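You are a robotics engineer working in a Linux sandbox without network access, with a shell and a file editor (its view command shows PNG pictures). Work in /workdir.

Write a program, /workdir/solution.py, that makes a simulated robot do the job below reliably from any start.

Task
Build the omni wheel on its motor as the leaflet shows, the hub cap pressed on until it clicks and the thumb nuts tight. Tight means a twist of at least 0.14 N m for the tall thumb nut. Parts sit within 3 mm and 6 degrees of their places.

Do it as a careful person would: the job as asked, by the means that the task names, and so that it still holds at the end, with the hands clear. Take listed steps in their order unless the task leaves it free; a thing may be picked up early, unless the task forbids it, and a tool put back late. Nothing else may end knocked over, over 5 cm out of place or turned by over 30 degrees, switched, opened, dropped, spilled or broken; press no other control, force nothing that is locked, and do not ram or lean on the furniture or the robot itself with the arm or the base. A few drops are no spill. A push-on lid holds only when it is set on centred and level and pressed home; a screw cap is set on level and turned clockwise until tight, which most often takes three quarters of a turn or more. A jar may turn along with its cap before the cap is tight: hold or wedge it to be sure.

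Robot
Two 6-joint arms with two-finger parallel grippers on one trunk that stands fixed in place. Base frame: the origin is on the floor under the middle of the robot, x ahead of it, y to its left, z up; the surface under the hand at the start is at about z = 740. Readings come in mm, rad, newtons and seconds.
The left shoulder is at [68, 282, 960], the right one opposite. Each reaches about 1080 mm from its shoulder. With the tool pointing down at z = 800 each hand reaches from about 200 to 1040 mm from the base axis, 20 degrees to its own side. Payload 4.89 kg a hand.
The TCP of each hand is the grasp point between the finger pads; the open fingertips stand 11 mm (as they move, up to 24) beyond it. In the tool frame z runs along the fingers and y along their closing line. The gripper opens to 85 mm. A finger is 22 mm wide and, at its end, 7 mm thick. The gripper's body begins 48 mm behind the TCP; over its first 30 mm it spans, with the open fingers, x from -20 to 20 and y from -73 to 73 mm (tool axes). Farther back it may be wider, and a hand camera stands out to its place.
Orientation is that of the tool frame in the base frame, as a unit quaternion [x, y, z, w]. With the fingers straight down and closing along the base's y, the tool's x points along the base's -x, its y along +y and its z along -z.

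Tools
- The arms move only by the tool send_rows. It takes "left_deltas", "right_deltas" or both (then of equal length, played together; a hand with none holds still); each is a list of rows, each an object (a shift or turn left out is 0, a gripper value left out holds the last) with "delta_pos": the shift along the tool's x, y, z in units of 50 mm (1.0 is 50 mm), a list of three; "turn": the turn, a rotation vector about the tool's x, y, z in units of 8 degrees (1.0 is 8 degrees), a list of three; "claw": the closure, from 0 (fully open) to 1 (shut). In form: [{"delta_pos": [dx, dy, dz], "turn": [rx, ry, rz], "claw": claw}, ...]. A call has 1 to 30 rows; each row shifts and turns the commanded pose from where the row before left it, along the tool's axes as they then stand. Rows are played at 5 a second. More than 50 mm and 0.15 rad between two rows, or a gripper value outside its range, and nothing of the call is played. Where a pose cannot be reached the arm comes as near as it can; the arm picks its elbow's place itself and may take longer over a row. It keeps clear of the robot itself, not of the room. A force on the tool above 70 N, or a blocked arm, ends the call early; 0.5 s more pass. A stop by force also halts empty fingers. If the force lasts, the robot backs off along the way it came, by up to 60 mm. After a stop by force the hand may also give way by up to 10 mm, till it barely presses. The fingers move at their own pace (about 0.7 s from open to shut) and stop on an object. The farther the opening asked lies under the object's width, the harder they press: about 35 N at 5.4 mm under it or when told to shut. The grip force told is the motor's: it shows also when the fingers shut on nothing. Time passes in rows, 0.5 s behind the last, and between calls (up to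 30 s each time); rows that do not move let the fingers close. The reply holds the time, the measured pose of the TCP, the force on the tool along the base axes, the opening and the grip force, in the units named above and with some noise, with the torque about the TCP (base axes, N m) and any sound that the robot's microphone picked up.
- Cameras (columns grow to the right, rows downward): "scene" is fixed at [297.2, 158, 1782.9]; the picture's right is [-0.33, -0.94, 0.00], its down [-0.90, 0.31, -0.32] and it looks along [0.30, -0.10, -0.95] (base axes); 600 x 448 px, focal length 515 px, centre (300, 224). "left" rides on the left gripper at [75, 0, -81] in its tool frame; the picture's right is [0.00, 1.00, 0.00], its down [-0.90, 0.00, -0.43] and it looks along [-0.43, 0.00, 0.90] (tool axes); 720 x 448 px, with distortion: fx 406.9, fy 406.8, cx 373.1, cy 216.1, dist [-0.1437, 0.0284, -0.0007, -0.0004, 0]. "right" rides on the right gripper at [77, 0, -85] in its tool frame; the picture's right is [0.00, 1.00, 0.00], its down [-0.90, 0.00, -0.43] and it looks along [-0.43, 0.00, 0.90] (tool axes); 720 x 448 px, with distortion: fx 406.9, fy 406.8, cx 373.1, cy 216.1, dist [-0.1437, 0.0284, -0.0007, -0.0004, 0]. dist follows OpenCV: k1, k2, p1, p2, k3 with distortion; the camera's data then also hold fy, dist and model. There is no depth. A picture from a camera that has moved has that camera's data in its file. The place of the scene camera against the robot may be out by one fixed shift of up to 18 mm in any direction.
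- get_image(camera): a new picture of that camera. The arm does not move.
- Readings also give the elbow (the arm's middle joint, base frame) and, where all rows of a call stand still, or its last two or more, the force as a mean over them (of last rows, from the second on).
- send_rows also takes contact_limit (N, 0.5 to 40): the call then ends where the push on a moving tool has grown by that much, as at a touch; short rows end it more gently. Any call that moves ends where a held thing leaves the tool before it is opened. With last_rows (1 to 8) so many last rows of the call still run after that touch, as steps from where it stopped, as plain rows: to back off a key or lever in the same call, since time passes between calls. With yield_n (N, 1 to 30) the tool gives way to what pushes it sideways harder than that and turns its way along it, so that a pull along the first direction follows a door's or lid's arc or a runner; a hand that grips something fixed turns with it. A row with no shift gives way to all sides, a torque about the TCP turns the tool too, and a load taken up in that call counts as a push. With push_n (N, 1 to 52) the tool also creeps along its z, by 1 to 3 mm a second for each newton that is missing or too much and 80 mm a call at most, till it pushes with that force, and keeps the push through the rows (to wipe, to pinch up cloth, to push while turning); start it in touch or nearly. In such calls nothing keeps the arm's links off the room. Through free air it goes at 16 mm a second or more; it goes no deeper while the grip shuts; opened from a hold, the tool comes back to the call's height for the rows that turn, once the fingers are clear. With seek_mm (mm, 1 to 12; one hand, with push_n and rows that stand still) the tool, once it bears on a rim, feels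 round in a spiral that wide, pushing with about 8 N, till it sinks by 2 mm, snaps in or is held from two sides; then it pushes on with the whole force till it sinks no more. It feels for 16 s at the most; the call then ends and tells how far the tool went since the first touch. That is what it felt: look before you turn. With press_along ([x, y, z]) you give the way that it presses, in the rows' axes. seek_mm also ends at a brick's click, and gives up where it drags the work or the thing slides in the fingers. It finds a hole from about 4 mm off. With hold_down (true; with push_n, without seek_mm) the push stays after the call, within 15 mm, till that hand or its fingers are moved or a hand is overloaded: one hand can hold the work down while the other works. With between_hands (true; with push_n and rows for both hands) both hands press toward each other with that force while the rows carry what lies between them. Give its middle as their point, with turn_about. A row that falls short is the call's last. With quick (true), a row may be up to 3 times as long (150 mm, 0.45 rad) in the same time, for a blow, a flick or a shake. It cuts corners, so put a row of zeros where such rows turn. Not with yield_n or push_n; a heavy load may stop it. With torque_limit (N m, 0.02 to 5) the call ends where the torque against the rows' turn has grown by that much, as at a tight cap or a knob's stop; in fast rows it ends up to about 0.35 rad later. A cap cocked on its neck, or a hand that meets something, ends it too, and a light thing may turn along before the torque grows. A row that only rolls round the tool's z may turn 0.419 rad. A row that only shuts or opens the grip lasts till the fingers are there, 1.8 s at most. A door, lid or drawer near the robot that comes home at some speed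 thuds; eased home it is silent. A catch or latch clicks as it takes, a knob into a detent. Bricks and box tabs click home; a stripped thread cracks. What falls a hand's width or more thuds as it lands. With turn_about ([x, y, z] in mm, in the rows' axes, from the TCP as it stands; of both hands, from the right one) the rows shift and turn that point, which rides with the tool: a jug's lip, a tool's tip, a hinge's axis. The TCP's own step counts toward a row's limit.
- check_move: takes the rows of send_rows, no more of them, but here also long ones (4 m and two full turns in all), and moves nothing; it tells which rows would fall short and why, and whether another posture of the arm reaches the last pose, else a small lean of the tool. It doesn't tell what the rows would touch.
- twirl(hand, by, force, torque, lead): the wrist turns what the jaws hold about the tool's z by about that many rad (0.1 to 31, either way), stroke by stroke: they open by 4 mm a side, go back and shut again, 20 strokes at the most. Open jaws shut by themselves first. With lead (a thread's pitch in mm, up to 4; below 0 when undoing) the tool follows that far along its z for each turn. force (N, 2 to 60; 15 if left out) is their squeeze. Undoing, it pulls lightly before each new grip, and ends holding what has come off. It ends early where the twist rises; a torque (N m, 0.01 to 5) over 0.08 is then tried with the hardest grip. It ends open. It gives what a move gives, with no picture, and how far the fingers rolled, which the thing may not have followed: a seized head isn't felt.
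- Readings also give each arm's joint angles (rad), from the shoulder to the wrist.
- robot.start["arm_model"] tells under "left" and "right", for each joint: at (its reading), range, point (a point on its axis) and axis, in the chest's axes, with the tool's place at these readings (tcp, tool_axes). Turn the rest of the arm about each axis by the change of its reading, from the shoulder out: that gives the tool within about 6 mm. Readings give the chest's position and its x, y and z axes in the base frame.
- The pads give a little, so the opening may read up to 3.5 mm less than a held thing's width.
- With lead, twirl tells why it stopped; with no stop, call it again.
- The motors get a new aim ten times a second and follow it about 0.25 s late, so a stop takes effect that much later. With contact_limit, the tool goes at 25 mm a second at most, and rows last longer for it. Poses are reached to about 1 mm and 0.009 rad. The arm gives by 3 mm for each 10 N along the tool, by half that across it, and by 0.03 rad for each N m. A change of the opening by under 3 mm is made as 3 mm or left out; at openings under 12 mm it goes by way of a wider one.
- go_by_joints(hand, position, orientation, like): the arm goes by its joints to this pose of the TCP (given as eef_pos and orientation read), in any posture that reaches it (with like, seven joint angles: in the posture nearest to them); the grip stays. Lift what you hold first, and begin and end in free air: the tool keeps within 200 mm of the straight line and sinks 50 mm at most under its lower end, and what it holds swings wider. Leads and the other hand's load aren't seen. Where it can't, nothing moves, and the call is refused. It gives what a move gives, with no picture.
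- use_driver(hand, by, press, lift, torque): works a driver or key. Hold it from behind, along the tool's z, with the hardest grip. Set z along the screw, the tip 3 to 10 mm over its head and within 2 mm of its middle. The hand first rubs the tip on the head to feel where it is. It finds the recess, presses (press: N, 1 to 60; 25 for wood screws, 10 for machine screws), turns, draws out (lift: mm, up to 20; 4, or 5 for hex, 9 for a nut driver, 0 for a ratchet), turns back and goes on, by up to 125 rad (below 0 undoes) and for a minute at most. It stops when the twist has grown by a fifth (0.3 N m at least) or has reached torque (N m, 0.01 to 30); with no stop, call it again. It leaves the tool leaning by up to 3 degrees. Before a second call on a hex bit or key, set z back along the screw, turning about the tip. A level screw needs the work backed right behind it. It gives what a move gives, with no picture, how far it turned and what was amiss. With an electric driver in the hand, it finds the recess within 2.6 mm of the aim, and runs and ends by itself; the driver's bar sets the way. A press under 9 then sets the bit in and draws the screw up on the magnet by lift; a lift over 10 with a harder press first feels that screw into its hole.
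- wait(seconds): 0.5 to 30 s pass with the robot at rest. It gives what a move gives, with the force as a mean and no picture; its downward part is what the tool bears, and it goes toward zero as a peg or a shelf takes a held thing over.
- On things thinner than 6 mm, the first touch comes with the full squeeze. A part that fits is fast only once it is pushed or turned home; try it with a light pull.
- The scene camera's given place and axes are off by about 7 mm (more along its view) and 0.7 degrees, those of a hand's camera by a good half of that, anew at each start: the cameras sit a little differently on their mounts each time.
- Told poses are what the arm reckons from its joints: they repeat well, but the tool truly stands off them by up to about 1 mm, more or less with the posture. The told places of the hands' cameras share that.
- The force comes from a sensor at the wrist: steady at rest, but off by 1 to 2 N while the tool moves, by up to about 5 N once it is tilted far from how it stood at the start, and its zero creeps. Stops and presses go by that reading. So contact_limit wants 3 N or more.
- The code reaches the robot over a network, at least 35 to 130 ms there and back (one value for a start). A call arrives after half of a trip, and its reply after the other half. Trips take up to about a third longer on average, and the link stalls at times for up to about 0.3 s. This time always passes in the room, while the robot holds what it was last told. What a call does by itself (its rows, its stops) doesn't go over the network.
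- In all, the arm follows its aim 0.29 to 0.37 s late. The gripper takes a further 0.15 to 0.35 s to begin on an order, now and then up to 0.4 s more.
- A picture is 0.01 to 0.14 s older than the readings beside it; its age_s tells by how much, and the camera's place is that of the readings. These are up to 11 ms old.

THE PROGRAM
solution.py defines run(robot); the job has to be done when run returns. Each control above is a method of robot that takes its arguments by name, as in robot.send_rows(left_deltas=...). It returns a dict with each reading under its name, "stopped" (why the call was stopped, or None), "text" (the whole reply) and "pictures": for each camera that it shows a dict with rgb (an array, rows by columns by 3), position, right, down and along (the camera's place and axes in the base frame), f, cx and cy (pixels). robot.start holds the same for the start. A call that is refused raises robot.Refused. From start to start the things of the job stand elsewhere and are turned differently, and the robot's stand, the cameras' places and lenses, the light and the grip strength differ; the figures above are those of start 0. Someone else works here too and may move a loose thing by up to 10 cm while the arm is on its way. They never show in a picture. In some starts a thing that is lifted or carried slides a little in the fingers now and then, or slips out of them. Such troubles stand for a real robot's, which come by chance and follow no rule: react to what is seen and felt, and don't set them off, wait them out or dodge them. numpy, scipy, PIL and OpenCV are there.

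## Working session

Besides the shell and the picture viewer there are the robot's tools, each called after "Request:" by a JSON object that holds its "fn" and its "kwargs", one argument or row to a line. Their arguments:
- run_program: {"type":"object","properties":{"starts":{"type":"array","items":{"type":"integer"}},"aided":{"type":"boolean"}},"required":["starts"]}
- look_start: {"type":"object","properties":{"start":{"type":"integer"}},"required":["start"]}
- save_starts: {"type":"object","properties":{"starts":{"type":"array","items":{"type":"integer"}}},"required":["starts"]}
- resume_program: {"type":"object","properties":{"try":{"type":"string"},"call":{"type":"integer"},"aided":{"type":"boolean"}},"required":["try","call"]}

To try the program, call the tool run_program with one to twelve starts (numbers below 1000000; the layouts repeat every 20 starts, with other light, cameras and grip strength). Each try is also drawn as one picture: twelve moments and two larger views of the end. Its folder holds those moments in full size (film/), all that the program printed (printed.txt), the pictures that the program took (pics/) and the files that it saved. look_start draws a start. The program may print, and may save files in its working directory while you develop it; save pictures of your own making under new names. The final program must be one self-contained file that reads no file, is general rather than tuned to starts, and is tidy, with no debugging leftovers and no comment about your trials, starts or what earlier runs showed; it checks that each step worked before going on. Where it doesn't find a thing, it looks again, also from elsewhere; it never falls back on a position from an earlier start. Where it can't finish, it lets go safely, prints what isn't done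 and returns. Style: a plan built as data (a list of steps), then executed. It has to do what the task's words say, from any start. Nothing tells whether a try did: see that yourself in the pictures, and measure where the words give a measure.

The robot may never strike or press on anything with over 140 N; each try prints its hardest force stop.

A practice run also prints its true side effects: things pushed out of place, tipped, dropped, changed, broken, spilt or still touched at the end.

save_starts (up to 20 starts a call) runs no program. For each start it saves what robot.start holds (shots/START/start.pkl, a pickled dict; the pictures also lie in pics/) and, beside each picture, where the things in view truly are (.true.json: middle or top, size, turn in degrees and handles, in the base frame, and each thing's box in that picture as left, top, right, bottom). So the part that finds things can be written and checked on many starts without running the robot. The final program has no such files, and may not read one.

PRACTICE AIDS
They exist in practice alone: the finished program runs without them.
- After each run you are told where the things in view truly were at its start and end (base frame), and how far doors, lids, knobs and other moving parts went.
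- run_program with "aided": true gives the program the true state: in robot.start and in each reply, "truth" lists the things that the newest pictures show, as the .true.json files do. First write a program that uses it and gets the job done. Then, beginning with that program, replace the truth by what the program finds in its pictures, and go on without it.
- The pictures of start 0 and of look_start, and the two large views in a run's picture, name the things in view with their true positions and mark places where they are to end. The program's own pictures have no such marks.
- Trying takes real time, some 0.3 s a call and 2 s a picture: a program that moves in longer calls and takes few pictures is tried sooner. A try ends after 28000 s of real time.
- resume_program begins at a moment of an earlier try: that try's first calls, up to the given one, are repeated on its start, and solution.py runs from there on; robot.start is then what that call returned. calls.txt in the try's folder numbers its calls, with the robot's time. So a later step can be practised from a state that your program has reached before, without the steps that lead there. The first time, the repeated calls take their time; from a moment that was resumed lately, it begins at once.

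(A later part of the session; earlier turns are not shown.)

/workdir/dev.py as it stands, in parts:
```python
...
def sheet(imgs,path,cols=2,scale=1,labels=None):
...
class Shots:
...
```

```bash
cd /workdir && for s in 47 48 52; do echo "=== $s"; grep -n "DROP\|TROUBLE\|GAVE" runs/016_start$s/log.txt | cut -c1-190; done; cat dev.py seatset.py offl.py ed.py mkres.py
```

```text
=== 47
12:[c38 p12 t90] !! DROP green disc [ 37.28  74.19 131.54  -0.01  -0.21 -98.34]
13:[c39 p12 t94] !! TROUBLE lay the green disc the green disc slipped
40:[c77 p18 t165] !! TROUBLE lay the green disc the green disc sits askew in the fingers
69:[c136 p28 t283] !! DROP roller [ -18.66   28.07  144.78 -127.69   89.84 -127.24]
70:[c137 p28 t286] !! TROUBLE lay lower roller 2 the roller slipped
143:[c268 p49 t548] !! DROP white disc [120.29  12.09 131.7    0.02   0.08   0.19]
145:[c269 p49 t550] !! TROUBLE lay the white disc the white disc slipped
169:[c315 p56 t634] !! DROP roller [ 31.06  54.2  115.35 106.99  89.82  77.49]
170:[c316 p56 t640] !! TROUBLE lay upper roller 2 the roller slipped
187:[c350 p61 t705] !! DROP roller [-36.08  68.7  115.42  -0.49  89.75  43.98]
188:[c351 p61 t710] !! TROUBLE lay upper roller 3 the roller slipped
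204:[c388 p66 t771] !! DROP roller [-64.62  65.2  124.75  67.67  89.93 179.01]
206:[c389 p66 t774] !! TROUBLE lay upper roller 4 the roller slipped
222:[c419 p71 t835] !! DROP roller [ -44.73  -17.5   138.31  -84.48   89.77 -111.47]
223:[c420 p71 t838] !! TROUBLE lay upper roller 5 the roller slipped
240:[c461 p78 t916] !! DROP roller [-31.63  61.93 138.3   60.36  89.9  134.68]
242:[c462 p78 t920] !! TROUBLE lay upper roller 6 the roller slipped
265:[c498 p85 t995] !! DROP blue disc [  82.04 -122.21  112.4    -0.11   -0.14   -7.57]
266:[c499 p85 t997] !! TROUBLE lay the blue disc the blue disc slipped
281:[c533 p90 t1051] !! DROP hub cap [ -1.17  -0.78 138.49  -0.23  -0.36  29.58]
282:[c534 p90 t1055] !! TROUBLE set the hub cap on the hub cap slipped
301:[c578 p98 t1141] !! DROP thumb nut [ 35.37   0.01 156.66   0.07  -0.05   0.13]
303:[c579 p98 t1146] !! TROUBLE set thumb nut 1 on the thumb nut slipped
324:[c621 p107 t1256] !! DROP thumb nut [ -3.12 -47.28 155.1    0.01  13.69 -23.88]
325:[c622 p107 t1261] !! TROUBLE set thumb nut 2 on the thumb nut slipped
384:[c743 p153 t1646] !! TROUBLE set thumb nut 3 on the left hand cannot look there
464:[c904 p232 t2122] !! TROUBLE set thumb nut 3 on the left arm fell short
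466:[c905 p232 t2123] !! TROUBLE set thumb nut 3 on the left arm fell short
522:[c1013 p287 t2509] !! TROUBLE set thumb nut 3 on the left hand cannot look there
523:[c1013 p287 t2509] GAVE UP set thumb nut 3 on
=== 48
12:[c34 p12 t82] !! DROP green disc [ 53.22 113.77 131.78  -0.04  -0.01  27.5 ]
13:[c35 p12 t84] !! TROUBLE lay the green disc the green disc slipped
28:[c67 p17 t148] !! DROP roller [ 46.11 -79.3  131.76   7.35  89.9  -34.14]
30:[c68 p17 t151] !! TROUBLE lay lower roller 1 the roller slipped
47:[c100 p23 t219] !! DROP roller [-23.56 -95.08 131.75 -42.02  89.91 -44.15]
49:[c101 p23 t222] !! TROUBLE lay lower roller 2 the roller slipped
69:[c143 p31 t310] !! DROP roller [ -52.09   -1.33  133.92 -175.23   89.86   79.6 ]
70:[c144 p31 t315] !! TROUBLE lay lower roller 3 the roller slipped
106:[c199 p43 t427] !! DROP roller [-53.12 -29.91 131.69 -34.99  89.83 -94.54]
107:[c200 p43 t430] !! TROUBLE lay lower roller 4 the roller slipped
119:[c224 p49 t489] !! TROUBLE lay lower roller 4 something is in the way of the roller
128:[c242 p52 t537] !! DROP roller [ -63.72   29.16  144.86 -146.58   89.65 -130.38]
129:[c243 p52 t540] !! TROUBLE lay lower roller 5 the roller slipped
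148:[c278 p59 t625] !! DROP roller [ 14.52  38.19 144.78 -57.09  89.81  -5.38]
149:[c279 p59 t628] !! TROUBLE lay lower roller 6 the roller slipped
174:[c317 p66 t705] !! TROUBLE lay the white disc the white disc slipped
179:[c328 p67 t724] !! DROP white disc [122.22  -4.24 131.67   0.05   0.08  -4.2 ]
180:[c329 p67 t726] !! TROUBLE lay the white disc the white disc slipped
203:[c388 p91 t874] !! TROUBLE lay the white disc no white disc to be had
229:[c437 p113 t996] !! TROUBLE lay the white disc no white disc to be had
230:[c437 p113 t996] GAVE UP lay the white disc
=== 52
12:[c36 p12 t90] !! DROP green disc [ 20.02  27.89 131.87   0.02  -0.06   1.79]
13:[c37 p12 t94] !! TROUBLE lay the green disc the green disc slipped
39:[c94 p20 t204] !! DROP roller [ 53.87  31.66 110.06 153.11  89.94  93.62]
40:[c95 p20 t210] !! TROUBLE lay lower roller 1 the roller slipped
52:[c116 p26 t261] !! TROUBLE lay lower roller 1 something is in the way of the roller
104:[c215 p40 t444] !! DROP roller [ -22.79  -66.37  131.69 -113.73   89.88   91.62]
105:[c216 p40 t446] !! TROUBLE lay lower roller 6 the roller slipped
127:[c248 p46 t510] !! DROP white disc [136.84  15.63 121.75   0.31   0.15  -4.98]
129:[c249 p46 t513] !! TROUBLE lay the white disc the white disc slipped
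143:[c281 p50 t571] !! DROP roller [ 46.5   29.85 134.8   46.16  89.82 121.96]
144:[c282 p50 t574] !! TROUBLE lay upper roller 1 the roller slipped
171:[c332 p58 t670] !! DROP roller [-31.4   53.01 128.25 -71.28  89.68 -40.8 ]
172:[c333 p58 t673] !! TROUBLE lay upper roller 3 the roller slipped
200:[c382 p66 t768] !! DROP roller [-33.98 109.79 128.29 123.46  89.99 113.43]
202:[c383 p66 t771] !! TROUBLE lay upper roller 5 the roller slipped
219:[c416 p72 t843] !! DROP roller [  13.38  -55.42  131.77 -129.51   89.85  -91.83]
220:[c417 p72 t847] !! TROUBLE lay upper roller 6 the roller slipped
239:[c461 p92 t949] !! TROUBLE lay upper roller 6 no roller to be had
257:[c500 p111 t1044] !! TROUBLE lay upper roller 6 no roller to be had
276:[c540 p131 t1147] !! TROUBLE lay upper roller 6 no roller to be had
277:[c540 p131 t1147] GAVE UP lay upper roller 6
283:[c550 p132 t1176] !! DROP blue disc [ 44.69 -51.72 131.75   0.09  -0.02  -2.51]
284:[c551 p132 t1179] !! TROUBLE lay the blue disc the blue disc slipped
300:[c591 p149 t1278] !! TROUBLE lay the blue disc no blue disc to be had
314:[c622 p164 t1353] !! TROUBLE lay the blue disc no blue disc to be had
328:[c653 p179 t1428] !! TROUBLE lay the blue disc no blue disc to be had
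329:[c653 p179 t1428] GAVE UP lay the blue disc
import glob,pickle,json,sys,time
for _f in sorted(glob.glob('/workdir/src/*.py')): exec(compile(open(_f).read(),_f,'exec'))
from PIL import Image, ImageDraw
np.set_printoptions(precision=2,suppress=True,linewidth=200)
def sheet(imgs,path,cols=2,scale=1,labels=None):
    ims=[Image.fromarray(np.ascontiguousarray(np.clip(a,0,255).astype(np.uint8))) for a in imgs]
    if scale!=1: ims=[i.resize((int(i.width*scale),int(i.height*scale)),Image.LANCZOS) for i in ims]
    w=max(i.width for i in ims);h=max(i.height for i in ims)
    out=Image.new('RGB',(w*cols,h*((len(ims)+cols-1)//cols)))
    for k,i in enumerate(ims):
        if labels: ImageDraw.Draw(i).text((3,3),str(labels[k]),fill=(255,0,255))
        out.paste(i,((k%cols)*w,(k//cols)*h))
    out.save(path)
def overlay(pic,items,size=600,pad=15,box=None):
    uv=[];col=[]
    for shape,frame in items:
        P,_,off,st=measure_edges(pic,shape,frame,2.5)
        uv.append(pic.project(P)); col.append((np.abs(off)<1)&(st>2.5))
    uv=np.concatenate(uv); col=np.concatenate(col)
    if box is None:
        if len(uv)==0: return np.zeros((size,size,3),np.uint8)
        lo,hi=uv.min(0)-pad,uv.max(0)+pad; c=(lo+hi)/2; s=size/max(hi-lo)
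    else: c=np.array(box[:2],float); s=size/box[2]
    M=np.array([[-s,0,size/2+s*c[0]],[0,-s,size/2+s*c[1]]])
    im=np.clip(cv2.warpAffine(pic.rgb,M,(size,size),flags=cv2.INTER_CUBIC),0,255).astype(np.uint8)
    for q,ok in zip(uv@M[:,:2].T+M[:,2],col):
        cv2.circle(im,(int(q[0]*16),int(q[1]*16)),18,(0,255,255) if ok else (255,0,255),-1,cv2.LINE_AA,4)
    return im
def show(T): return np.r_[T[:3,3],Rotation.from_matrix(T[:3,:3]).as_euler('xyz',degrees=True)]
def oldpic(s,w=85,mount=np.eye(4)):
    if 'tcp' not in s: return Picture(s)
    T=np.eye(4);T[:3,:3]=s['R'];T[:3,3]=s['tcp']; return Picture(s,T,s.get('width',w),mount)
def truth(s):
    seen={}
    for c in ['scene','left','right']:
        for t in json.load(open(f'/workdir/shots/{s}/pics/000_{c}.true.json'))['things']: seen[(t['name'],tuple(t['centre']))]=t
    return list(seen.values())
def startpics(s):
    d=pickle.load(open(f'/workdir/shots/{s}/start.pkl','rb')); out={}
    for c,p in d['pictures'].items():
        if c=='scene': out[c]=Picture(p)
        else:
            T=np.eye(4);T[:3,:3]=Rotation.from_quat(d[c+'_orientation']).as_matrix();T[:3,3]=d[c+'_eef_pos']; out[c]=Picture(p,T,85)
    return out
def note(*a): print(*[show(v) if isinstance(v,np.ndarray) and v.shape==(4,4) else v for v in a])
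class Shots:
    def __init__(s,run):
        import os
        d='/workdir/runs/'+run if os.path.isdir('/workdir/runs/'+run) else [x for x in sorted(glob.glob('/workdir/runs/*')) if os.path.basename(x).startswith(run)][0]
        s.S=pickle.load(open(d+'/shots.pkl','rb'))
    def __len__(s): return len(s.S)
    def __getitem__(s,i):
        d,tool,w,m,n=s.S[i]; d=dict(d); d['rgb']=cv2.imdecode(d['rgb'],1); return Picture(d,tool,w,m)
exec(open('offl.py').read())
import re,os,copy
_src=open('debug.py').read()
exec(_src[_src.index('def _named'):_src.index('def checkpoint')])
def state(run,n):
    ck=pickle.load(open(f'runs/{run}/ck.pkl','rb')); k=max(x for x in ck if x<n)
    st=_dec(pickle.loads(ck[k])); c=Cell(Fake()); c.__dict__.update({k:v for k,v in st['cell'].items() if k!='leads'})
    for n_,d in st['arms'].items(): c.arms[n_].__dict__.update(d)
    return c,st['title']
def log(run): return open(f'runs/{run}/log.txt' if os.path.exists(f'runs/{run}/log.txt') else f'runs/{run}/printed.txt')
def things(S,p):
    t=S.S[p][0]['truth']; return t['things'] if isinstance(t,dict) else t
def cases(runs,word='roller'):
    for run in runs:
        S=Shots(run); done=set()
        for l in log(run):
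            m=re.match(r'\[c(\d+) p(\d+) t\d+\] seated (.*?) (True|False)',l)
            if m and word in m[3] and int(m[2]) not in done:
                p=int(m[2]); done.add(p); c,title=state(run,int(m[1])); pic=S[p]
                arm=min(c.arms.values(),key=lambda a:np.abs(a.mount-S.S[p][3]).sum())
                step=[s for s in PLAN if s.title==title][0]
                yield run,p,c,arm,step,pic,m[3],l.strip()
RUNS14=['014_start%d'%s for s in (40,42,44,45,54,58)]
exec(open('dev.py').read())
def in_axes(g,axes): return np.r_[g[:3]@axes,np.degrees(g[3:])@axes]
class Fake:
    Refused=KeyError
    def __init__(s,n=0): s.start=pickle.load(open(f'/workdir/shots/{n}/start.pkl','rb'))
def fakecell(xy,stage=0,back=900):
    c=Cell(Fake()); c.motor=upright(*xy,TABLE); c.back=back
    for a in c.arms.values(): a.motor=c.motor
    seq=[GREEN.seat,*GREEN.pockets,WHITE.seat,*WHITE.pockets,BLUE.seat,CAP_SEAT,*NUT_SEATS]
    for s in seq[:stage]:
        f=c.seat_frame(c.arms['left'],s)
        if s in NUT_SEATS: f=raised(f,-5.5)
        c.filled[s]=inverse(c.motor)@f; c.begun.add(s)
    return c,seq[stage] if stage<len(seq) else None
def tryroute(c,seat,frame,nb=()):
    for arm in c.arms_for(frame):
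        r=direct_route(c,arm,seat,Sighting(frame,list(nb)))
        if r: return arm,r
    return None,None
def sub(path,a,b,count=1):
    import glob
    path=glob.glob('/workdir/src/'+path+'*')[0] if '.' not in path else path
    s=open(path).read()
    assert a in s,(path,a)
    open(path,'w').write(s.replace(a,b,count))
import sys,glob,pickle,base64,os
run,n,main=sys.argv[1],int(sys.argv[2]),sys.argv[3]
d=[x for x in sorted(glob.glob('/workdir/runs/*')) if os.path.basename(x).startswith(run)][0]
ck=pickle.load(open(d+'/ck.pkl','rb'))
open('/workdir/tmp/main_r.py','w').write('BLOB=%r\nNCALL=%d\n'%(base64.b64encode(ck[n]),n)+open(main).read())
os.system('sh /workdir/mk.sh tmp/main_r.py'); print(os.path.basename(d),n)
```

```bash
cd /workdir && sed -n 1,3p runs/016_start46/log.txt | cut -c1-250; sed -n 118,146p runs/016_start46/log.txt | cut -c1-230
```

```text
[c0 p-1 t0] == next: find the motor
[c5 p1 t13] motor [651.94  88.72 740.     0.     0.    -0.06] shift [-3.06 -6.28] back 912.34 {'green disc': 2, 'white disc': 2, 'blue disc': 2, 'roller': 12, 'hub cap': 1}
[c5 p1 t13] == next: learn the right camera
[c231 p45 t500] examine white disc [834. 113. 740.] False [(([838.4, 112.9, 740. ]), 1.0)]
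[c231 p45 t500] route 0.75 grasp [838.37 112.82 791.51 179.92   0.05 179.79] place [ 656.2    90.28  854.92  180.      0.   -179.93] lean 0.09 0.0
[c235 p45 t507] at grasp [ 0.22 -0.24  0.11] [ 0.1 -0.7  0.5]
[c236 p45 t509] gripped 35.9 23.7 [-0.4 -0.5  0.5]
[c237 p45 t510] !! DROP white disc [ 30.53   3.85 131.72   0.19   0.16  -0.13]
[c238 p45 t513] !! TROUBLE lay the white disc the white disc slipped
[c243 p46 t520] examine white disc [687.    94.17 859.9 ] True []
[c245 p47 t525] examine white disc [405. 631. 740.] False []
[c249 p49 t534] examine white disc [925. 145. 740.] False []
[c251 p50 t536] examine white disc [818. 114. 740.] False []
[c254 p51 t545] sweep [ 430. -300.  740.] []
[c256 p52 t549] sweep [ 720. -300.  740.] []
[c258 p53 t554] sweep [430. -30. 740.] []
[c260 p54 t558] sweep [720. -30. 740.] []
[c262 p55 t563] sweep [656.37 -39.72 740.09] []
[c265 p56 t572] sweep [526.21  90.12 740.09] []
[c267 p57 t577] sweep [656.05 220.28 740.1 ] []
[c269 p58 t582] sweep [786.21  90.44 740.1 ] [(([882., 114.]), 0.56)]
[c271 p59 t589] examine white disc [882.4  114.45 738.79] False []
[c273 p60 t594] sweep [430. 240. 740.] []
[c275 p61 t598] sweep [720. 240. 740.] []
[c277 p62 t603] sweep [430. 510. 740.] []
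[c279 p63 t607] sweep [720. 510. 740.] []
[c283 p65 t617] examine white disc [925. 145. 740.] True []
[c285 p66 t620] examine white disc [818. 114. 740.] True []
[c287 p67 t623] examine white disc [656.21  90.28 785.59] True []
[c287 p67 t623] !! TROUBLE lay the white disc no white disc to be had
[c289 p68 t626] seated roller True [-0.69  0.04 -1.45] 0.99 0.85
[c289 p68 t626] seated roller True [-0.7  -0.64 -0.47] 0.8 0.87
```

```bash
cd /workdir && sed -n 166,205p runs/016_start48/log.txt | cut -c1-230; echo; sed -n 279,301p runs/016_start52/log.txt | cut -c1-230
```

```text
[c306 p64 t687] seated roller True [0.58 0.08 0.03] 0.75 0.87
[c306 p64 t687] seated roller False [ 0.19 -0.67  0.03] 0.61 0.57
[c308 p65 t690] seated roller True [ 0.45 -0.86 -0.57] 1.11 0.82
[c310 p66 t692] examine white disc [737. -23. 740.] False [(([737.3, -18.4, 739.9]), 1.0)]
[c310 p66 t692] route 1.36 grasp [ 737.26  -18.35  791.47 -179.98    0.02  173.86] place [ 554.46   -9.58  854.83  180.     -0.   -179.6 ] lean 0.03 0.0
[c315 p66 t702] at grasp [-0.71  0.33  0.87] [-0.4 -0.8 -0.2]
[c316 p66 t704] gripped 35.9 41.9 [-1.5 -1.4  3.4]
[c317 p66 t705]    >> send_rows stopped in row 3 (right hand): the held thing left the tool; the commanded pose is now the measured one
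[c317 p66 t705] !! TROUBLE lay the white disc the white disc slipped
[c322 p67 t712] examine white disc [737.46 -18.47 740.  ] True [(([737.2, -17.8, 740. ]), 1.0)]
[c322 p67 t712] route 1.36 grasp [ 737.19  -17.82  791.52 -179.99    0.06  173.78] place [ 554.46   -9.58  854.83  180.     -0.   -179.6 ] lean 0.06 0.0
[c326 p67 t720] at grasp [-0.38  0.15  0.02] [ 0.6 -1.1 -0.2]
[c327 p67 t722] gripped 35.9 41.5 [-0.6 -1.2  1.9]
[c328 p67 t724] !! DROP white disc [122.22  -4.24 131.67   0.05   0.08  -4.2 ]
[c329 p67 t726] !! TROUBLE lay the white disc the white disc slipped
[c334 p68 t734] examine white disc [675.52 -15.   740.  ] True []
[c337 p69 t743] examine white disc [693. 578. 740.] False []
[c341 p71 t752] examine white disc [849. 101. 740.] False []
[c343 p72 t756] examine white disc [693. 579. 740.] False []
[c346 p73 t764] sweep [ 430. -300.  740.] []
[c348 p74 t767] sweep [ 720. -300.  740.] []
[c350 p75 t772] sweep [430. -30. 740.] []
[c352 p76 t776] sweep [720. -30. 740.] [(([678.,  -0.]), 0.99)]
[c354 p77 t780] examine white disc [678.26  -0.03 775.68] False []
[c356 p78 t784] sweep [ 553.79 -140.84  740.07] []
[c358 p79 t790] sweep [423.76 -10.87 740.08] []
[c361 p80 t799] sweep [553.73 119.16 740.07] []
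[c364 p81 t811] sweep [683.76 -10.81 740.07] [(([678.,  -1.]), 1.0)]
[c366 p82 t817] examine white disc [678.02  -0.56 776.34] False []
[c369 p83 t826] sweep [430. 240. 740.] []
[c371 p84 t830] sweep [720. 240. 740.] [(([679.,  -1.]), 0.97)]
[c374 p85 t840] examine white disc [679.12  -1.16 776.17] False []
[c377 p86 t848] sweep [430. 510. 740.] []
[c379 p87 t852] sweep [720. 510. 740.] []
[c383 p89 t861] examine white disc [849. 101. 740.] True []
[c385 p90 t866] examine white disc [693. 579. 740.] True []
[c388 p91 t874] examine white disc [553.76 -10.84 785.57] True []
[c388 p91 t874] !! TROUBLE lay the white disc no white disc to be had
[c390 p92 t876] seated roller True [-0.66  0.23 -0.6 ] 0.72 0.64
[c390 p92 t876] seated roller True [-0.06 -0.59 -0.82] 0.87 0.85

[c543 p132 t1163] examine blue disc [761. -34. 740.] False [(([761.5, -36.5, 739.9]), 0.99)]
[c543 p132 t1163] route 1.41 grasp [ 761.51  -36.52  776.06  179.93   -0.02 -128.67] place [ 604.7   140.28  866.39  180.      0.   -120.01] lean 0.07 0.0
[c548 p132 t1172] at grasp [ 0.05 -0.27  0.06] [ 0.3 -0.1 -0.2]
[c549 p132 t1174] gripped 36.0 40.4 [ 0.5 -0.5  2.3]
[c550 p132 t1176] !! DROP blue disc [ 44.69 -51.72 131.75   0.09  -0.02  -2.51]
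[c551 p132 t1179] !! TROUBLE lay the blue disc the blue disc slipped
[c556 p133 t1192] examine blue disc [649.12  89.44 840.17] True []
[c560 p134 t1203] examine blue disc [736. -59. 740.] False []
[c564 p136 t1212] sweep [ 430. -300.  740.] []
[c566 p137 t1216] sweep [ 720. -300.  740.] []
[c568 p138 t1220] sweep [430. -30. 740.] []
[c570 p139 t1224] sweep [720. -30. 740.] []
[c573 p140 t1235] sweep [604.99  11.31 740.01] []
[c575 p141 t1240] sweep [474.6  140.91 740.02] []
[c577 p142 t1245] sweep [604.2  271.31 740.02] []
[c579 p143 t1250] sweep [734.6 141.7 740. ] []
[c581 p144 t1257] sweep [430. 240. 740.] []
[c583 p145 t1261] sweep [720. 240. 740.] []
[c585 p146 t1266] sweep [430. 510. 740.] []
[c587 p147 t1270] sweep [720. 510. 740.] []
[c591 p149 t1278] examine blue disc [604.6  141.31 785.51] True []
[c591 p149 t1278] !! TROUBLE lay the blue disc no blue disc to be had
[c595 p151 t1286] sweep [ 430. -300.  740.] []
```

```bash
cd /workdir && cat > tmp/e1.py <<'E'
exec(open('seatset.py').read())
ims=[];lab=[]
for run,ps in (('016_start46',(49,59,58)),('016_start48',(68,77,82)),('016_start52',(133,143,149))):
    S=Shots(run)
    for p in ps: ims.append(S[p].rgb); lab.append(f'{run} p{p}')
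sheet(ims,'tmp/a.png',3,0.8,lab)
E
python3 tmp/e1.py
```

```text
(no output)
```

View /workdir/tmp/a.png

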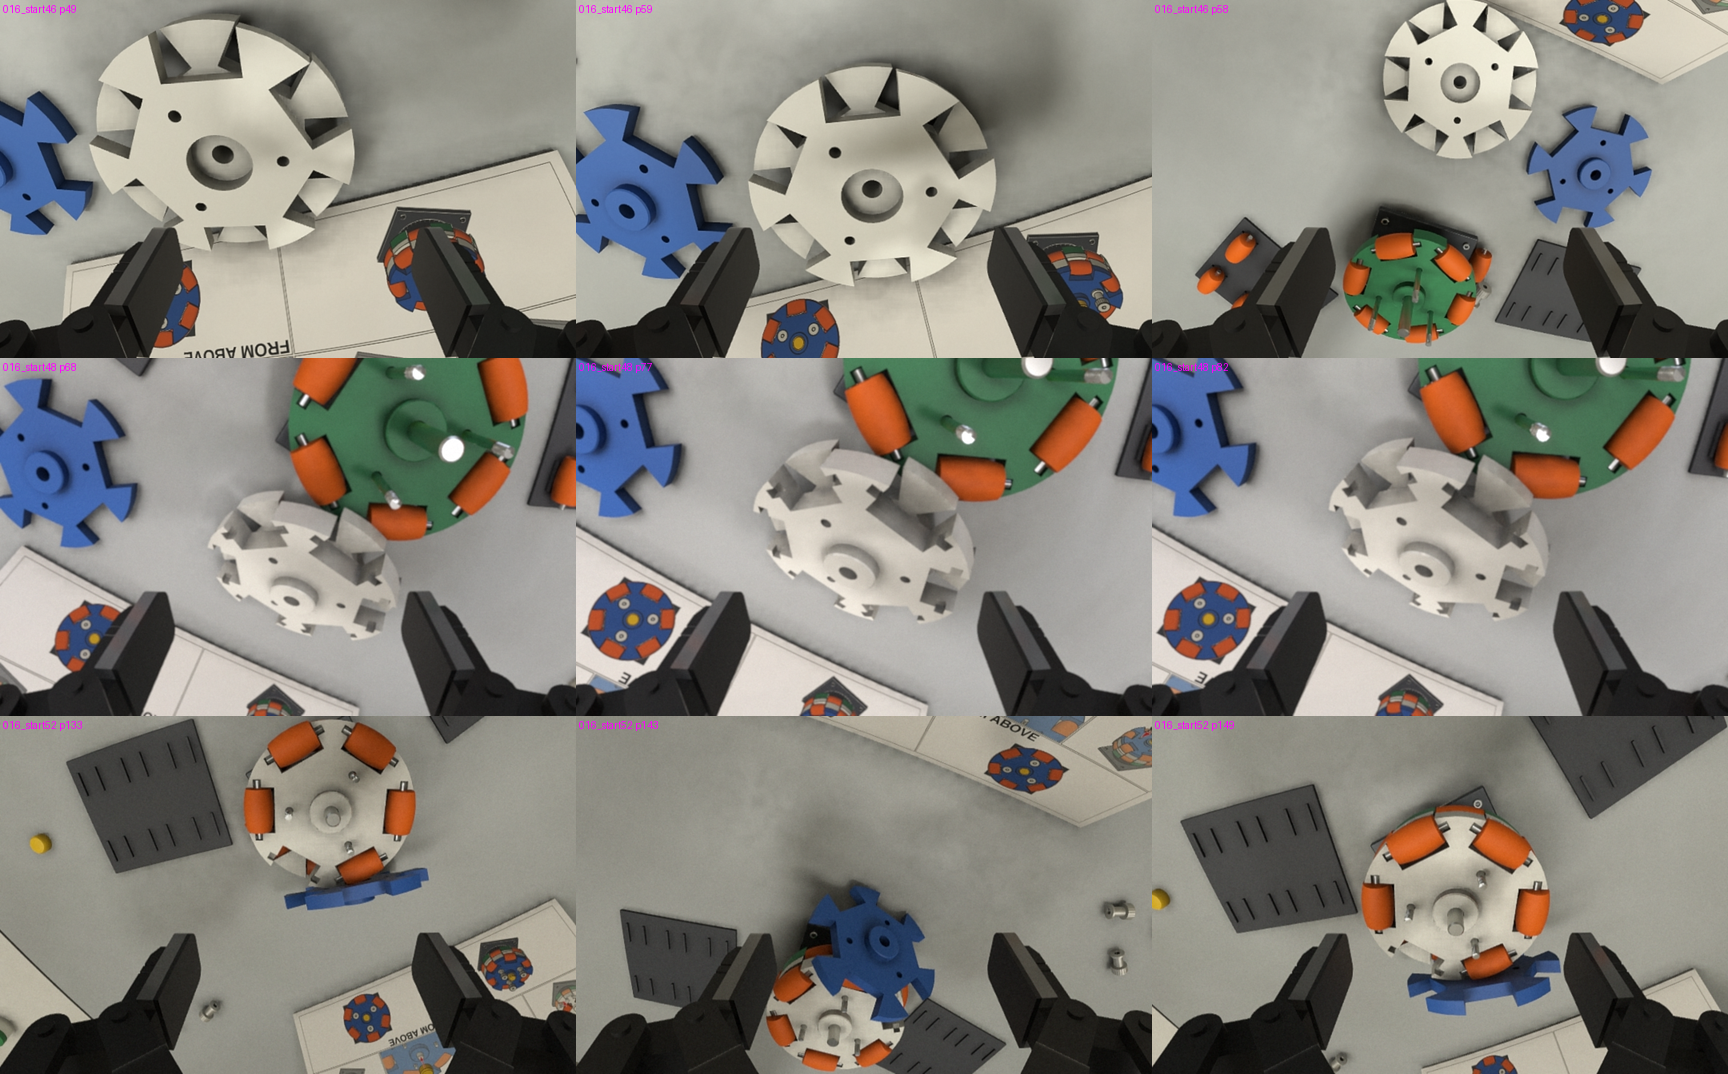

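```bash
cd /workdir && sed -n 326,365p runs/016_start41/log.txt | cut -c1-200; echo; sed -n 324,384p runs/016_start47/log.txt | cut -c1-160 | grep -v "sweep.*\[\]$" | tail -42
```

```text
[c644 p124 t1347] !! DROP thumb nut [ 33.49 -28.7  171.44  -0.11  43.56 -75.52]
[c645 p124 t1351]    >> send_rows heard: thud
[c645 p124 t1351] !! TROUBLE set thumb nut 2 on the thumb nut slipped
[c650 p125 t1358] examine thumb nut [589.71 111.56 852.1 ] True [(([526.8, 266.4, 837. ]), 0.66)]
[c652 p126 t1369] examine thumb nut [526.81 266.45 836.96] True []
[c652 p126 t1369] !! TROUBLE set thumb nut 2 on the right hand cannot look there
[c655 p127 t1377] sweep [ 430. -300.  740.] [(([497.,  60.]), 0.81)]
[c658 p128 t1386] examine thumb nut [496.55  60.1  750.  ] False []
[c661 p129 t1394] sweep [ 720. -300.  740.] [(([622.,  12.]), 0.66)]
[c664 p130 t1405] examine thumb nut [621.87  12.03 756.1 ] False []
[c667 p131 t1415] sweep [430. -30. 740.] [(([497.,  60.]), 0.69), (([621.,  20.]), 0.53)]
[c670 p132 t1425] examine thumb nut [497.47  59.74 750.  ] False []
[c672 p133 t1428] examine thumb nut [620.73  20.33 750.  ] False []
[c675 p134 t1439] sweep [720. -30. 740.] [(([618.,  16.]), 0.78), (([972., -62.]), 0.51)]
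[c678 p135 t1450] examine thumb nut [617.97  16.14 750.  ] False []
[c678 p135 t1450] !! TROUBLE set thumb nut 2 on the right hand cannot look there
[c681 p136 t1459] sweep [ 430. -300.  740.] [(([497.,  60.]), 0.76)]
[c684 p137 t1468] examine thumb nut [496.57  59.63 750.  ] False []
[c687 p138 t1477] sweep [ 720. -300.  740.] [(([832.,  55.]), 0.5)]
[c690 p139 t1487] examine thumb nut [831.96  55.25 750.  ] False [(([980.7,  59.7, 756.1]), 0.63)]
[c690 p139 t1487] !! TROUBLE set thumb nut 2 on the left hand cannot look there
[c690 p139 t1487] GAVE UP set thumb nut 2 on
[c690 p139 t1487] == next: set thumb nut 3 on
[c693 p140 t1497] sweep [ 430. -300.  740.] [(([497.,  60.]), 0.78)]
[c696 p141 t1506] examine thumb nut [496.94  60.31 750.  ] False []
[c699 p142 t1515] sweep [ 720. -300.  740.] [(([617.,  18.]), 0.63)]
[c702 p143 t1525] examine thumb nut [617.07  17.7  750.  ] False []
[c705 p144 t1535] sweep [430. -30. 740.] [(([497.,  60.]), 0.71)]
[c708 p145 t1545] examine thumb nut [497.21  59.91 750.  ] False []
[c711 p146 t1555] sweep [720. -30. 740.] [(([618.,  16.]), 0.75), (([979., -64.]), 0.54)]
[c714 p147 t1566] examine thumb nut [618.16  16.25 750.  ] False []
[c714 p147 t1566] !! TROUBLE set thumb nut 3 on the right hand cannot look there
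[c717 p148 t1575] sweep [ 430. -300.  740.] [(([497.,  60.]), 0.77)]
[c720 p149 t1584] examine thumb nut [496.62  60.18 750.  ] False []
[c723 p150 t1593] sweep [ 720. -300.  740.] []
[c725 p151 t1598] sweep [430. -30. 740.] [(([497.,  60.]), 0.72)]
[c728 p152 t1608] examine thumb nut [496.89  59.65 750.  ] False []
[c731 p153 t1618] sweep [720. -30. 740.] [(([618.,  16.]), 0.76), (([973., -63.]), 0.52)]
[c734 p154 t1630] examine thumb nut [617.88  16.14 750.  ] False []
[c734 p154 t1630] !! TROUBLE set thumb nut 3 on the right hand cannot look there

[c656 p123 t1380] relay to [ 387. -102.  740.] [36, 35, 34, 33, 34, 33, 32, 32, 33, 33, 35, 36, 0, None]
[c656 p123 t1380] route 17.7 grasp [ 669.16  -39.34  768.08 -180.      2.89  -63.43] place [ 377.31 -102.    768.72  180.      2.5     0.  ] lean 2.89 2.5
[c661 p123 t1393] at grasp [ 0.26 -0.27 -1.02] [0.6 0.2 0.9]
[c662 p123 t1395] gripped 20.4 25.6 [0.7 0.  0.6]
[c665 p123 t1403]    >> send_rows stopped in row 14 (right hand): touch
[c670 p124 t1418] examine thumb nut [ 387.41 -102.01  749.05] True [(([ 498.6, -183.8,  751.5]), 0.83), (([ 388.8, -101.8,  750. ]), 0.76), (([494. , -98.4, 751
[c672 p125 t1425] two views [ 388.68 -101.78  750.53   -0.07   87.29 -179.93] -179.86 [0.72 0.79] [0.76 0.55]
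[c672 p125 t1425] route 33.89 grasp [ 368.95 -101.82  767.48  180.    -42.29    0.14] place [ 574.27   77.95  884.11 -180.     45.    150.19] lean 42.29 45.0
[c679 p125 t1440] at grasp [-0.75  0.3  -0.52] [ 2.2  1.1 -0.3]
[c680 p125 t1441] gripped 20.4 26.0 [ 2.6  1.4 -0.4]
[c684 p126 t1452] in hand 0.9 [-0.5  -0.2   1.3  -0.04  0.23  0.04] width 20.4
[c684 p126 t1452] wheel [ 0.34 -0.66  0.2  -0.04  0.03  0.14] 0.94
[c686 p126 t1454] settled [0.31 0.38 0.09]
[c687 p126 t1456]    >> send_rows stopped in row 5 (left hand): touch
[c687 p126 t1456] down [0.16 0.41 0.71] [ 2.   0.9 -2.1] 0.15
[c692 p127 t1463] seated thumb nut True [0.08 0.12 0.91] 0.09 0.86
[c692 p127 t1463] == next: set thumb nut 3 on
[c698 p129 t1476] sweep [ 720. -300.  740.] [(([636., -83.]), 0.84), (([ 895., -201.]), 0.54)]
[c700 p130 t1481] examine thumb nut [636.07 -82.52 756.1 ] False [(([635.8, -82.7, 756.1]), 0.78)]
[c702 p131 t1485] two views [636.   -82.49 755.42 179.77   0.1   -0.  ] -114.15 [0.78 0.82] [0.8  0.28]
[c704 p132 t1490] relay to [ 388. -104.  740.] [34, 34, 33, 32, 32, 33, 34, 34, 35, 33, 34, 34, 0, None]
[c705 p133 t1490] relay to [414.  84. 740.] [40, 36, 35, 33, 32, 31, 32, 33, 33, 33, 34, 39, 0, None]
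[c707 p134 t1512] examine thumb nut [ 895.19 -201.39  756.1 ] False []
[c709 p135 t1517] sweep [430. -30. 740.] [(([636., -82.]), 0.81)]
[c711 p136 t1522] examine thumb nut [636.09 -81.95 756.1 ] False [(([635.9, -82.6, 756.1]), 0.77)]
[c713 p137 t1525] two views [636.1  -82.38 755.48 179.57   0.14  -0.  ] -107.75 [0.78 0.83] [0.8  0.46]
[c715 p138 t1531] relay to [ 387. -102.  740.] [34, 34, 33, 32, 32, 33, 34, 34, 35, 33, 34, 34, 0, None]
[c716 p139 t1531] relay to [408.  85. 740.] [38, 35, 35, 33, 32, 31, 32, 33, 33, 33, 34, 37, 0, None]
[c718 p140 t1553] sweep [720. -30. 740.] [(([636., -82.]), 0.79)]
[c720 p141 t1558] examine thumb nut [636.28 -82.41 756.1 ] False [(([635.7, -82.6, 756.1]), 0.76)]
[c722 p142 t1562] two views [635.85 -82.38 755.54 179.83   0.26  -0.  ] -147.08 [0.76 0.78] [0.77 0.45]
[c724 p143 t1567] relay to [ 387. -102.  740.] [34, 34, 33, 32, 32, 33, 34, 34, 35, 33, 34, 34, 0, None]
[c725 p144 t1567] relay to [407.  85. 740.] [38, 35, 35, 33, 32, 31, 32, 33, 33, 33, 34, 37, 0, None]
[c727 p145 t1589] sweep [606.17 -90.26 740.02] [(([636., -82.]), 0.81), (([ 917., -229.]), 0.53)]
[c729 p146 t1594] examine thumb nut [636.27 -82.48 756.1 ] False [(([635.9, -82.6, 756.1]), 0.74)]
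[c731 p147 t1598] two views [636.05 -82.45 755.59 179.62   0.19  -0.  ] -116.17 [0.74 0.83] [0.79 0.41]
[c733 p148 t1603] relay to [ 387. -102.  740.] [34, 34, 33, 32, 32, 33, 34, 34, 35, 33, 34, 34, 0, None]
[c734 p149 t1603] relay to [423.  83. 740.] [50, 36, 35, 33, 32, 31, 32, 33, 33, 33, 37, 49, 0, None]
[c736 p150 t1624] examine thumb nut [ 916.6  -228.79  750.  ] False []
[c741 p152 t1639] sweep [605.33 169.74 740.01] [(([939.,  51.]), 0.55)]
[c743 p153 t1646] examine thumb nut [939.25  51.46 750.  ] False [(([1084.7,   -3.4,  750. ]), 0.56)]
[c743 p153 t1646] !! TROUBLE set thumb nut 3 on the left hand cannot look there
```

```bash
cd /workdir && cat > tmp/e1.py <<'E'
exec(open('seatset.py').read())
ims=[];lab=[]
for run,ps in (('016_start41',(125,127,128,130,131,134)),('016_start47',(130,131)),('016_start43',(23,))):
    S=Shots(run)
    for p in ps: ims.append(S[p].rgb); lab.append(f'{run} p{p}')
sheet(ims,'tmp/a.png',3,0.8,lab)
E
python3 tmp/e1.py; sed -n 12,30p runs/016_start43/log.txt | cut -c1-200; sed -n 66,84p runs/016_start43/log.txt | cut -c1-200
```

```text
[c35 p12 t85] !! DROP green disc [ 20.71  28.88 131.85   0.05   0.02  -1.15]
[c36 p12 t88] !! TROUBLE lay the green disc the green disc slipped
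[c41 p13 t95] examine green disc [576.11 167.54 795.4 ] True [(([601.9, 222.8, 765.5]), 0.97)]
[c43 p14 t98] examine green disc [601.88 222.79 765.52] True [(([601.5, 222.9, 765.3]), 0.97)]
[c45 p15 t101] two views [ 601.33  222.82  765.6    -3.8   -19.99 -108.95] 60.06 [0.98 0.95] [0.97 0.22]
[c45 p15 t101] route 3.12 grasp [ 606.17  235.4   806.6  -164.61   -3.36 -168.72] place [552.45 138.84 828.87 180.    10.   179.88] lean 15.75 10.0
[c49 p15 t110] at grasp [-0.51  0.36  0.2 ] [-0.8  0.5  0.1]
[c50 p15 t112] gripped 36.1 43.8 [-0.8  0.6 -0.3]
[c53 p16 t116] in hand 1.0 [-0.21  0.17 -0.02  0.21  0.71  0.06] width 36.1
[c54 p16 t117] settled [ 0.14  0.27 -0.33]
[c56 p16 t126]    >> send_rows stopped in row 9 (left hand): touch
[c56 p16 t126] down [-0.5   0.57  6.8 ] [0.3 1.4 1. ] -0.18
[c58 p16 t129]    >> send_rows stopped in row 5 (left hand): touch
[c58 p16 t129] down [-0.1   0.27  7.3 ] [ 0.3  1.6 -0.2] 1.12
[c60 p16 t132]    >> send_rows stopped in row 6 (left hand): touch
[c60 p16 t132] down [-0.1   0.27  7.1 ] [-0.1  1.9  0.2] -0.73
[c62 p17 t135] in hand 1.0 [-0.06 -0.    0.09 -0.03 -0.67  0.16] width 36.1
[c64 p17 t137] settled [-0.05 -0.06  0.12]
[c66 p17 t146]    >> send_rows stopped in row 9 (left hand): touch
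[c120 p22 t244] in hand 1.0 [ 0.73  0.29 -0.48 -0.18  0.85  0.24] width 36.1
[c124 p22 t249] settled [0.25 0.03 0.3 ]
[c125 p22 t251]    >> send_rows stopped in row 6 (left hand): touch
[c125 p22 t251] down [ 0.8  -0.07 73.06] [-0.1  1.1 -1.6] 0.13
[c127 p23 t252] in hand 1.0 [ 2.25 -0.21 -0.25 -0.13  6.58  0.05] width 36.1
[c127 p23 t252] !! TROUBLE lay the green disc the green disc sits askew in the fingers
[c130 p23 t260]    >> send_rows stopped in row 15 (left hand): touch
[c135 p24 t267] seated green disc False [ 0.48 -0.82 -0.44] 0.64 0.23
[c137 p25 t270] seated green disc False [-1.19  0.18  0.65] 0.65 0.27
[c139 p26 t272] examine green disc [599.75 222.37 765.77] True [(([601.8, 220.9, 765.6]), 0.96)]
[c141 p27 t276] two views [ 601.64  220.92  765.91   -3.49  -20.21 -109.45] 60.55 [0.96 0.95] [0.95 0.24]
[c141 p27 t276] route 5.03 grasp [ 608.21  231.65  807.19  176.68  -10.23 -110.06] place [553.82 141.19 828.87 180.    10.   119.88] lean 10.75 10.0
[c145 p27 t286] at grasp [-0.48  0.01 -0.51] [-0.1 -0.6 -0.3]
[c146 p27 t288] gripped 36.1 44.3 [-0.3 -0.5 -0.3]
[c148 p27 t292]    >> send_rows stopped in row 16 (left hand): the held thing left the tool; the commanded pose is now the measured one
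[c148 p27 t292] !! TROUBLE lay the green disc the green disc slipped
[c153 p28 t298] examine green disc [572.77 179.08 795.4 ] True []
[c155 p29 t301] examine green disc [671. 358. 740.] False []
[c159 p31 t308] sweep [ 430. -300.  740.] []
```

View /workdir/tmp/a.png

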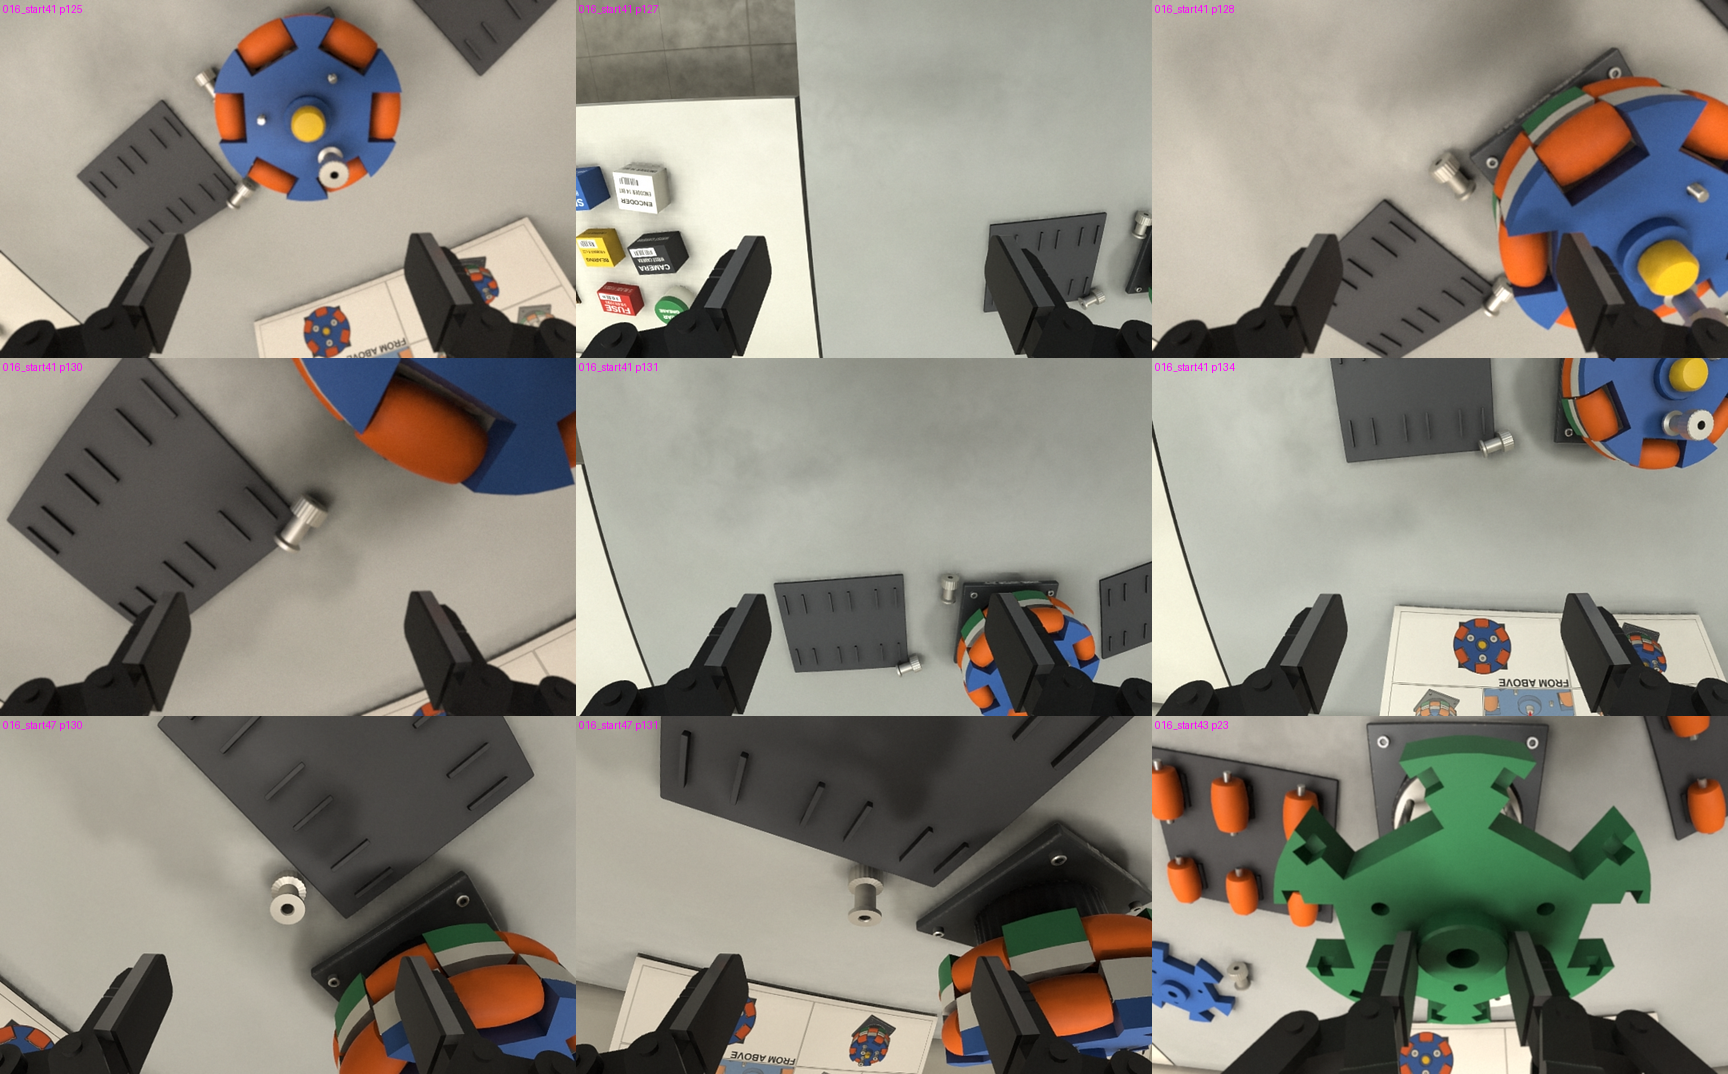

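```bash
cd /workdir && sed -n 459,468p runs/016_start47/log.txt | cut -c1-260; echo; for d in runs/014_start* runs/015_start* runs/016_start*; do f=$d/log.txt; [ -f $f ] || f=$d/printed.txt; echo -n "$d: "; for c in green white blue; do grep -A4 "examine $c disc" $f | grep route | head -1 | sed 's/.*grasp \[ *\([-0-9.]*\) *\([-0-9.]*\).*lean/\1 \2 lean/' | tr '\n' '|'; done; echo; done; sed -n 219,239p runs/016_start52/log.txt | cut -c1-200
```

```text
[c897 p229 t2088] two views [636.11 -82.23 755.13 179.69   0.29  -0.  ] -133.38 [0.76 0.82] [0.79 0.49]
[c899 p230 t2093] relay to [ 387. -102.  740.] [34, 34, 33, 32, 32, 33, 34, 34, 35, 33, 34, 34, 0, None]
[c900 p231 t2093] relay to [423.  83. 740.] [50, 36, 35, 33, 32, 31, 32, 33, 33, 33, 37, 49, 0, None]
[c902 p232 t2113] examine thumb nut [ 397. -484.  740.] True []
[c904 p232 t2122]    >> send_rows left hand out of reach, approached as far as the arm can: row 9 (row 9: the arm would meet the robot's body; short by 36.0 mm and 0.035 rad)
[c904 p232 t2122] !! TROUBLE set thumb nut 3 on the left arm fell short
[c905 p232 t2123]    >> send_rows left hand out of reach, approached as far as the arm can: row 3 (row 3: the arm would meet the robot's body; short by 16.0 mm and 0.122 rad)
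[c905 p232 t2123] !! TROUBLE set thumb nut 3 on the left arm fell short
[c907 p233 t2127] examine thumb nut [566. 492. 740.] True [(([563. , 484.8, 756.1]), 0.59), (([561.5, 648.9, 737. ]), 0.59), (([617.8, 460.9, 743.5]), 0.56)]
[c909 p234 t2134] two views [571.23 490.09 737.09  -1.97   0.61  -0.  ] 72.86 [0.39 0.41] [0.34 0.4 ]

runs/014_start40: 719.98 260.01 lean 0.11 0.01|771.03 59.99 lean 0.03 0.01|793.2 -161.54 lean 0.05 0.01|
runs/014_start42: 716.07 353.37 lean 0.17 0.01|738.64 69.74 lean 0.28 0.01|
runs/014_start44: 771.88 294.55 lean 0.03 0.0|880.22 15.94 lean 5.88 6.0|845.01 -216.56 lean 0.06 0.0|
runs/014_start45: 787.93 260.08 lean 0.19 0.0|780.2 34.48 lean 0.08 0.0|
runs/014_start54: 779.52 241.32 lean 0.02 0.01|784.09 56.28 lean 0.01 0.01|779.78 -157.65 lean 0.08 0.01|
runs/014_start58: 682.36 265.41 lean 0.05 0.0|734.32 63.13 lean 0.03 0.0|
runs/015_start49: 745.41 301.24 lean 0.02 0.01|768.64 37.71 lean 0.09 0.01|760.32 -136.51 lean 0.12 0.01|
runs/015_start50: 811.29 486.81 lean 0.07 0.0|833.3 234.79 lean 0.15 0.0|820.9 -36.32 lean 0.03 0.0|
runs/015_start51: 762.1 230.21 lean 0.03 0.0|779. -11.67 lean 0.04 0.0|788.87 -201.62 lean 0.13 0.0|
runs/015_start53: 733.55 238.98 lean 0.03 0.0|768.27 40.34 lean 0.14 0.0|782.79 -143.69 lean 0.02 0.0|
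runs/015_start55: 839.2 345.34 lean 0.06 0.0|842.43 140.74 lean 0.0 0.0|805.31 -23.99 lean 0.12 0.01|
runs/015_start56: 769.16 329.27 lean 0.06 0.0|787.07 31.11 lean 0.02 0.0|
runs/015_start57: 736.98 365.92 lean 0.08 0.0|833.48 148.52 lean 0.06 0.0|823.23 -108.54 lean 0.14 0.0|
runs/015_start59: 739.19 447.04 lean 0.04 0.01|773.87 210.07 lean 0.07 0.01|806.61 -2.46 lean 0.1 0.0|
runs/016_start41: 727.68 335.47 lean 0.21 0.0|718.81 128.73 lean 0.05 0.0|723.54 -49.9 lean 0.08 0.01|
runs/016_start43: 722.1 369.32 lean 0.05 0.0|
runs/016_start46: 785.29 341.53 lean 0.11 0.0|838.37 112.82 lean 0.09 0.0|
runs/016_start47: 741.09 312.63 lean 0.04 0.0|786.42 58.23 lean 0.01 0.0|750.37 -173.13 lean 0.04 0.0|
runs/016_start48: 660.2 216.84 lean 0.06 0.0|737.26 -18.35 lean 0.03 0.0|
runs/016_start52: 762.67 364.62 lean 0.07 0.0|775.66 161.22 lean 0.07 0.0|761.51 -36.52 lean 0.07 0.0|
[c416 p72 t843] !! DROP roller [  13.38  -55.42  131.77 -129.51   89.85  -91.83]
[c417 p72 t847] !! TROUBLE lay upper roller 6 the roller slipped
[c422 p73 t854] examine roller [618.74  85.68 840.17] True []
[c426 p75 t869] sweep [ 430. -300.  740.] []
[c428 p76 t872] sweep [ 720. -300.  740.] []
[c430 p77 t876] sweep [430. -30. 740.] []
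[c432 p78 t880] sweep [720. -30. 740.] [(([605.,  64.]), 0.87)]
[c435 p79 t890] examine roller [604.99  63.8  752.95] False []
[c437 p80 t896] sweep [604.99  11.31 740.01] [(([605.,  63.]), 0.89)]
[c439 p81 t903] examine roller [604.68  63.19 757.8 ] False []
[c441 p82 t906] sweep [474.6  140.91 740.02] [(([605.,  65.]), 0.86), (([756., 121.]), 0.59)]
[c443 p83 t910] examine roller [605.02  64.74 752.95] False []
[c445 p84 t913] examine roller [756.02 120.57 757.8 ] False []
[c447 p85 t917] sweep [604.2  271.31 740.02] []
[c449 p86 t922] sweep [734.6 141.7 740. ] []
[c451 p87 t929] sweep [430. 240. 740.] []
[c453 p88 t933] sweep [720. 240. 740.] []
[c455 p89 t937] sweep [430. 510. 740.] []
[c457 p90 t941] sweep [720. 510. 740.] []
[c461 p92 t949] examine roller [604.6  141.31 785.51] True []
[c461 p92 t949] !! TROUBLE lay upper roller 6 no roller to be had
```

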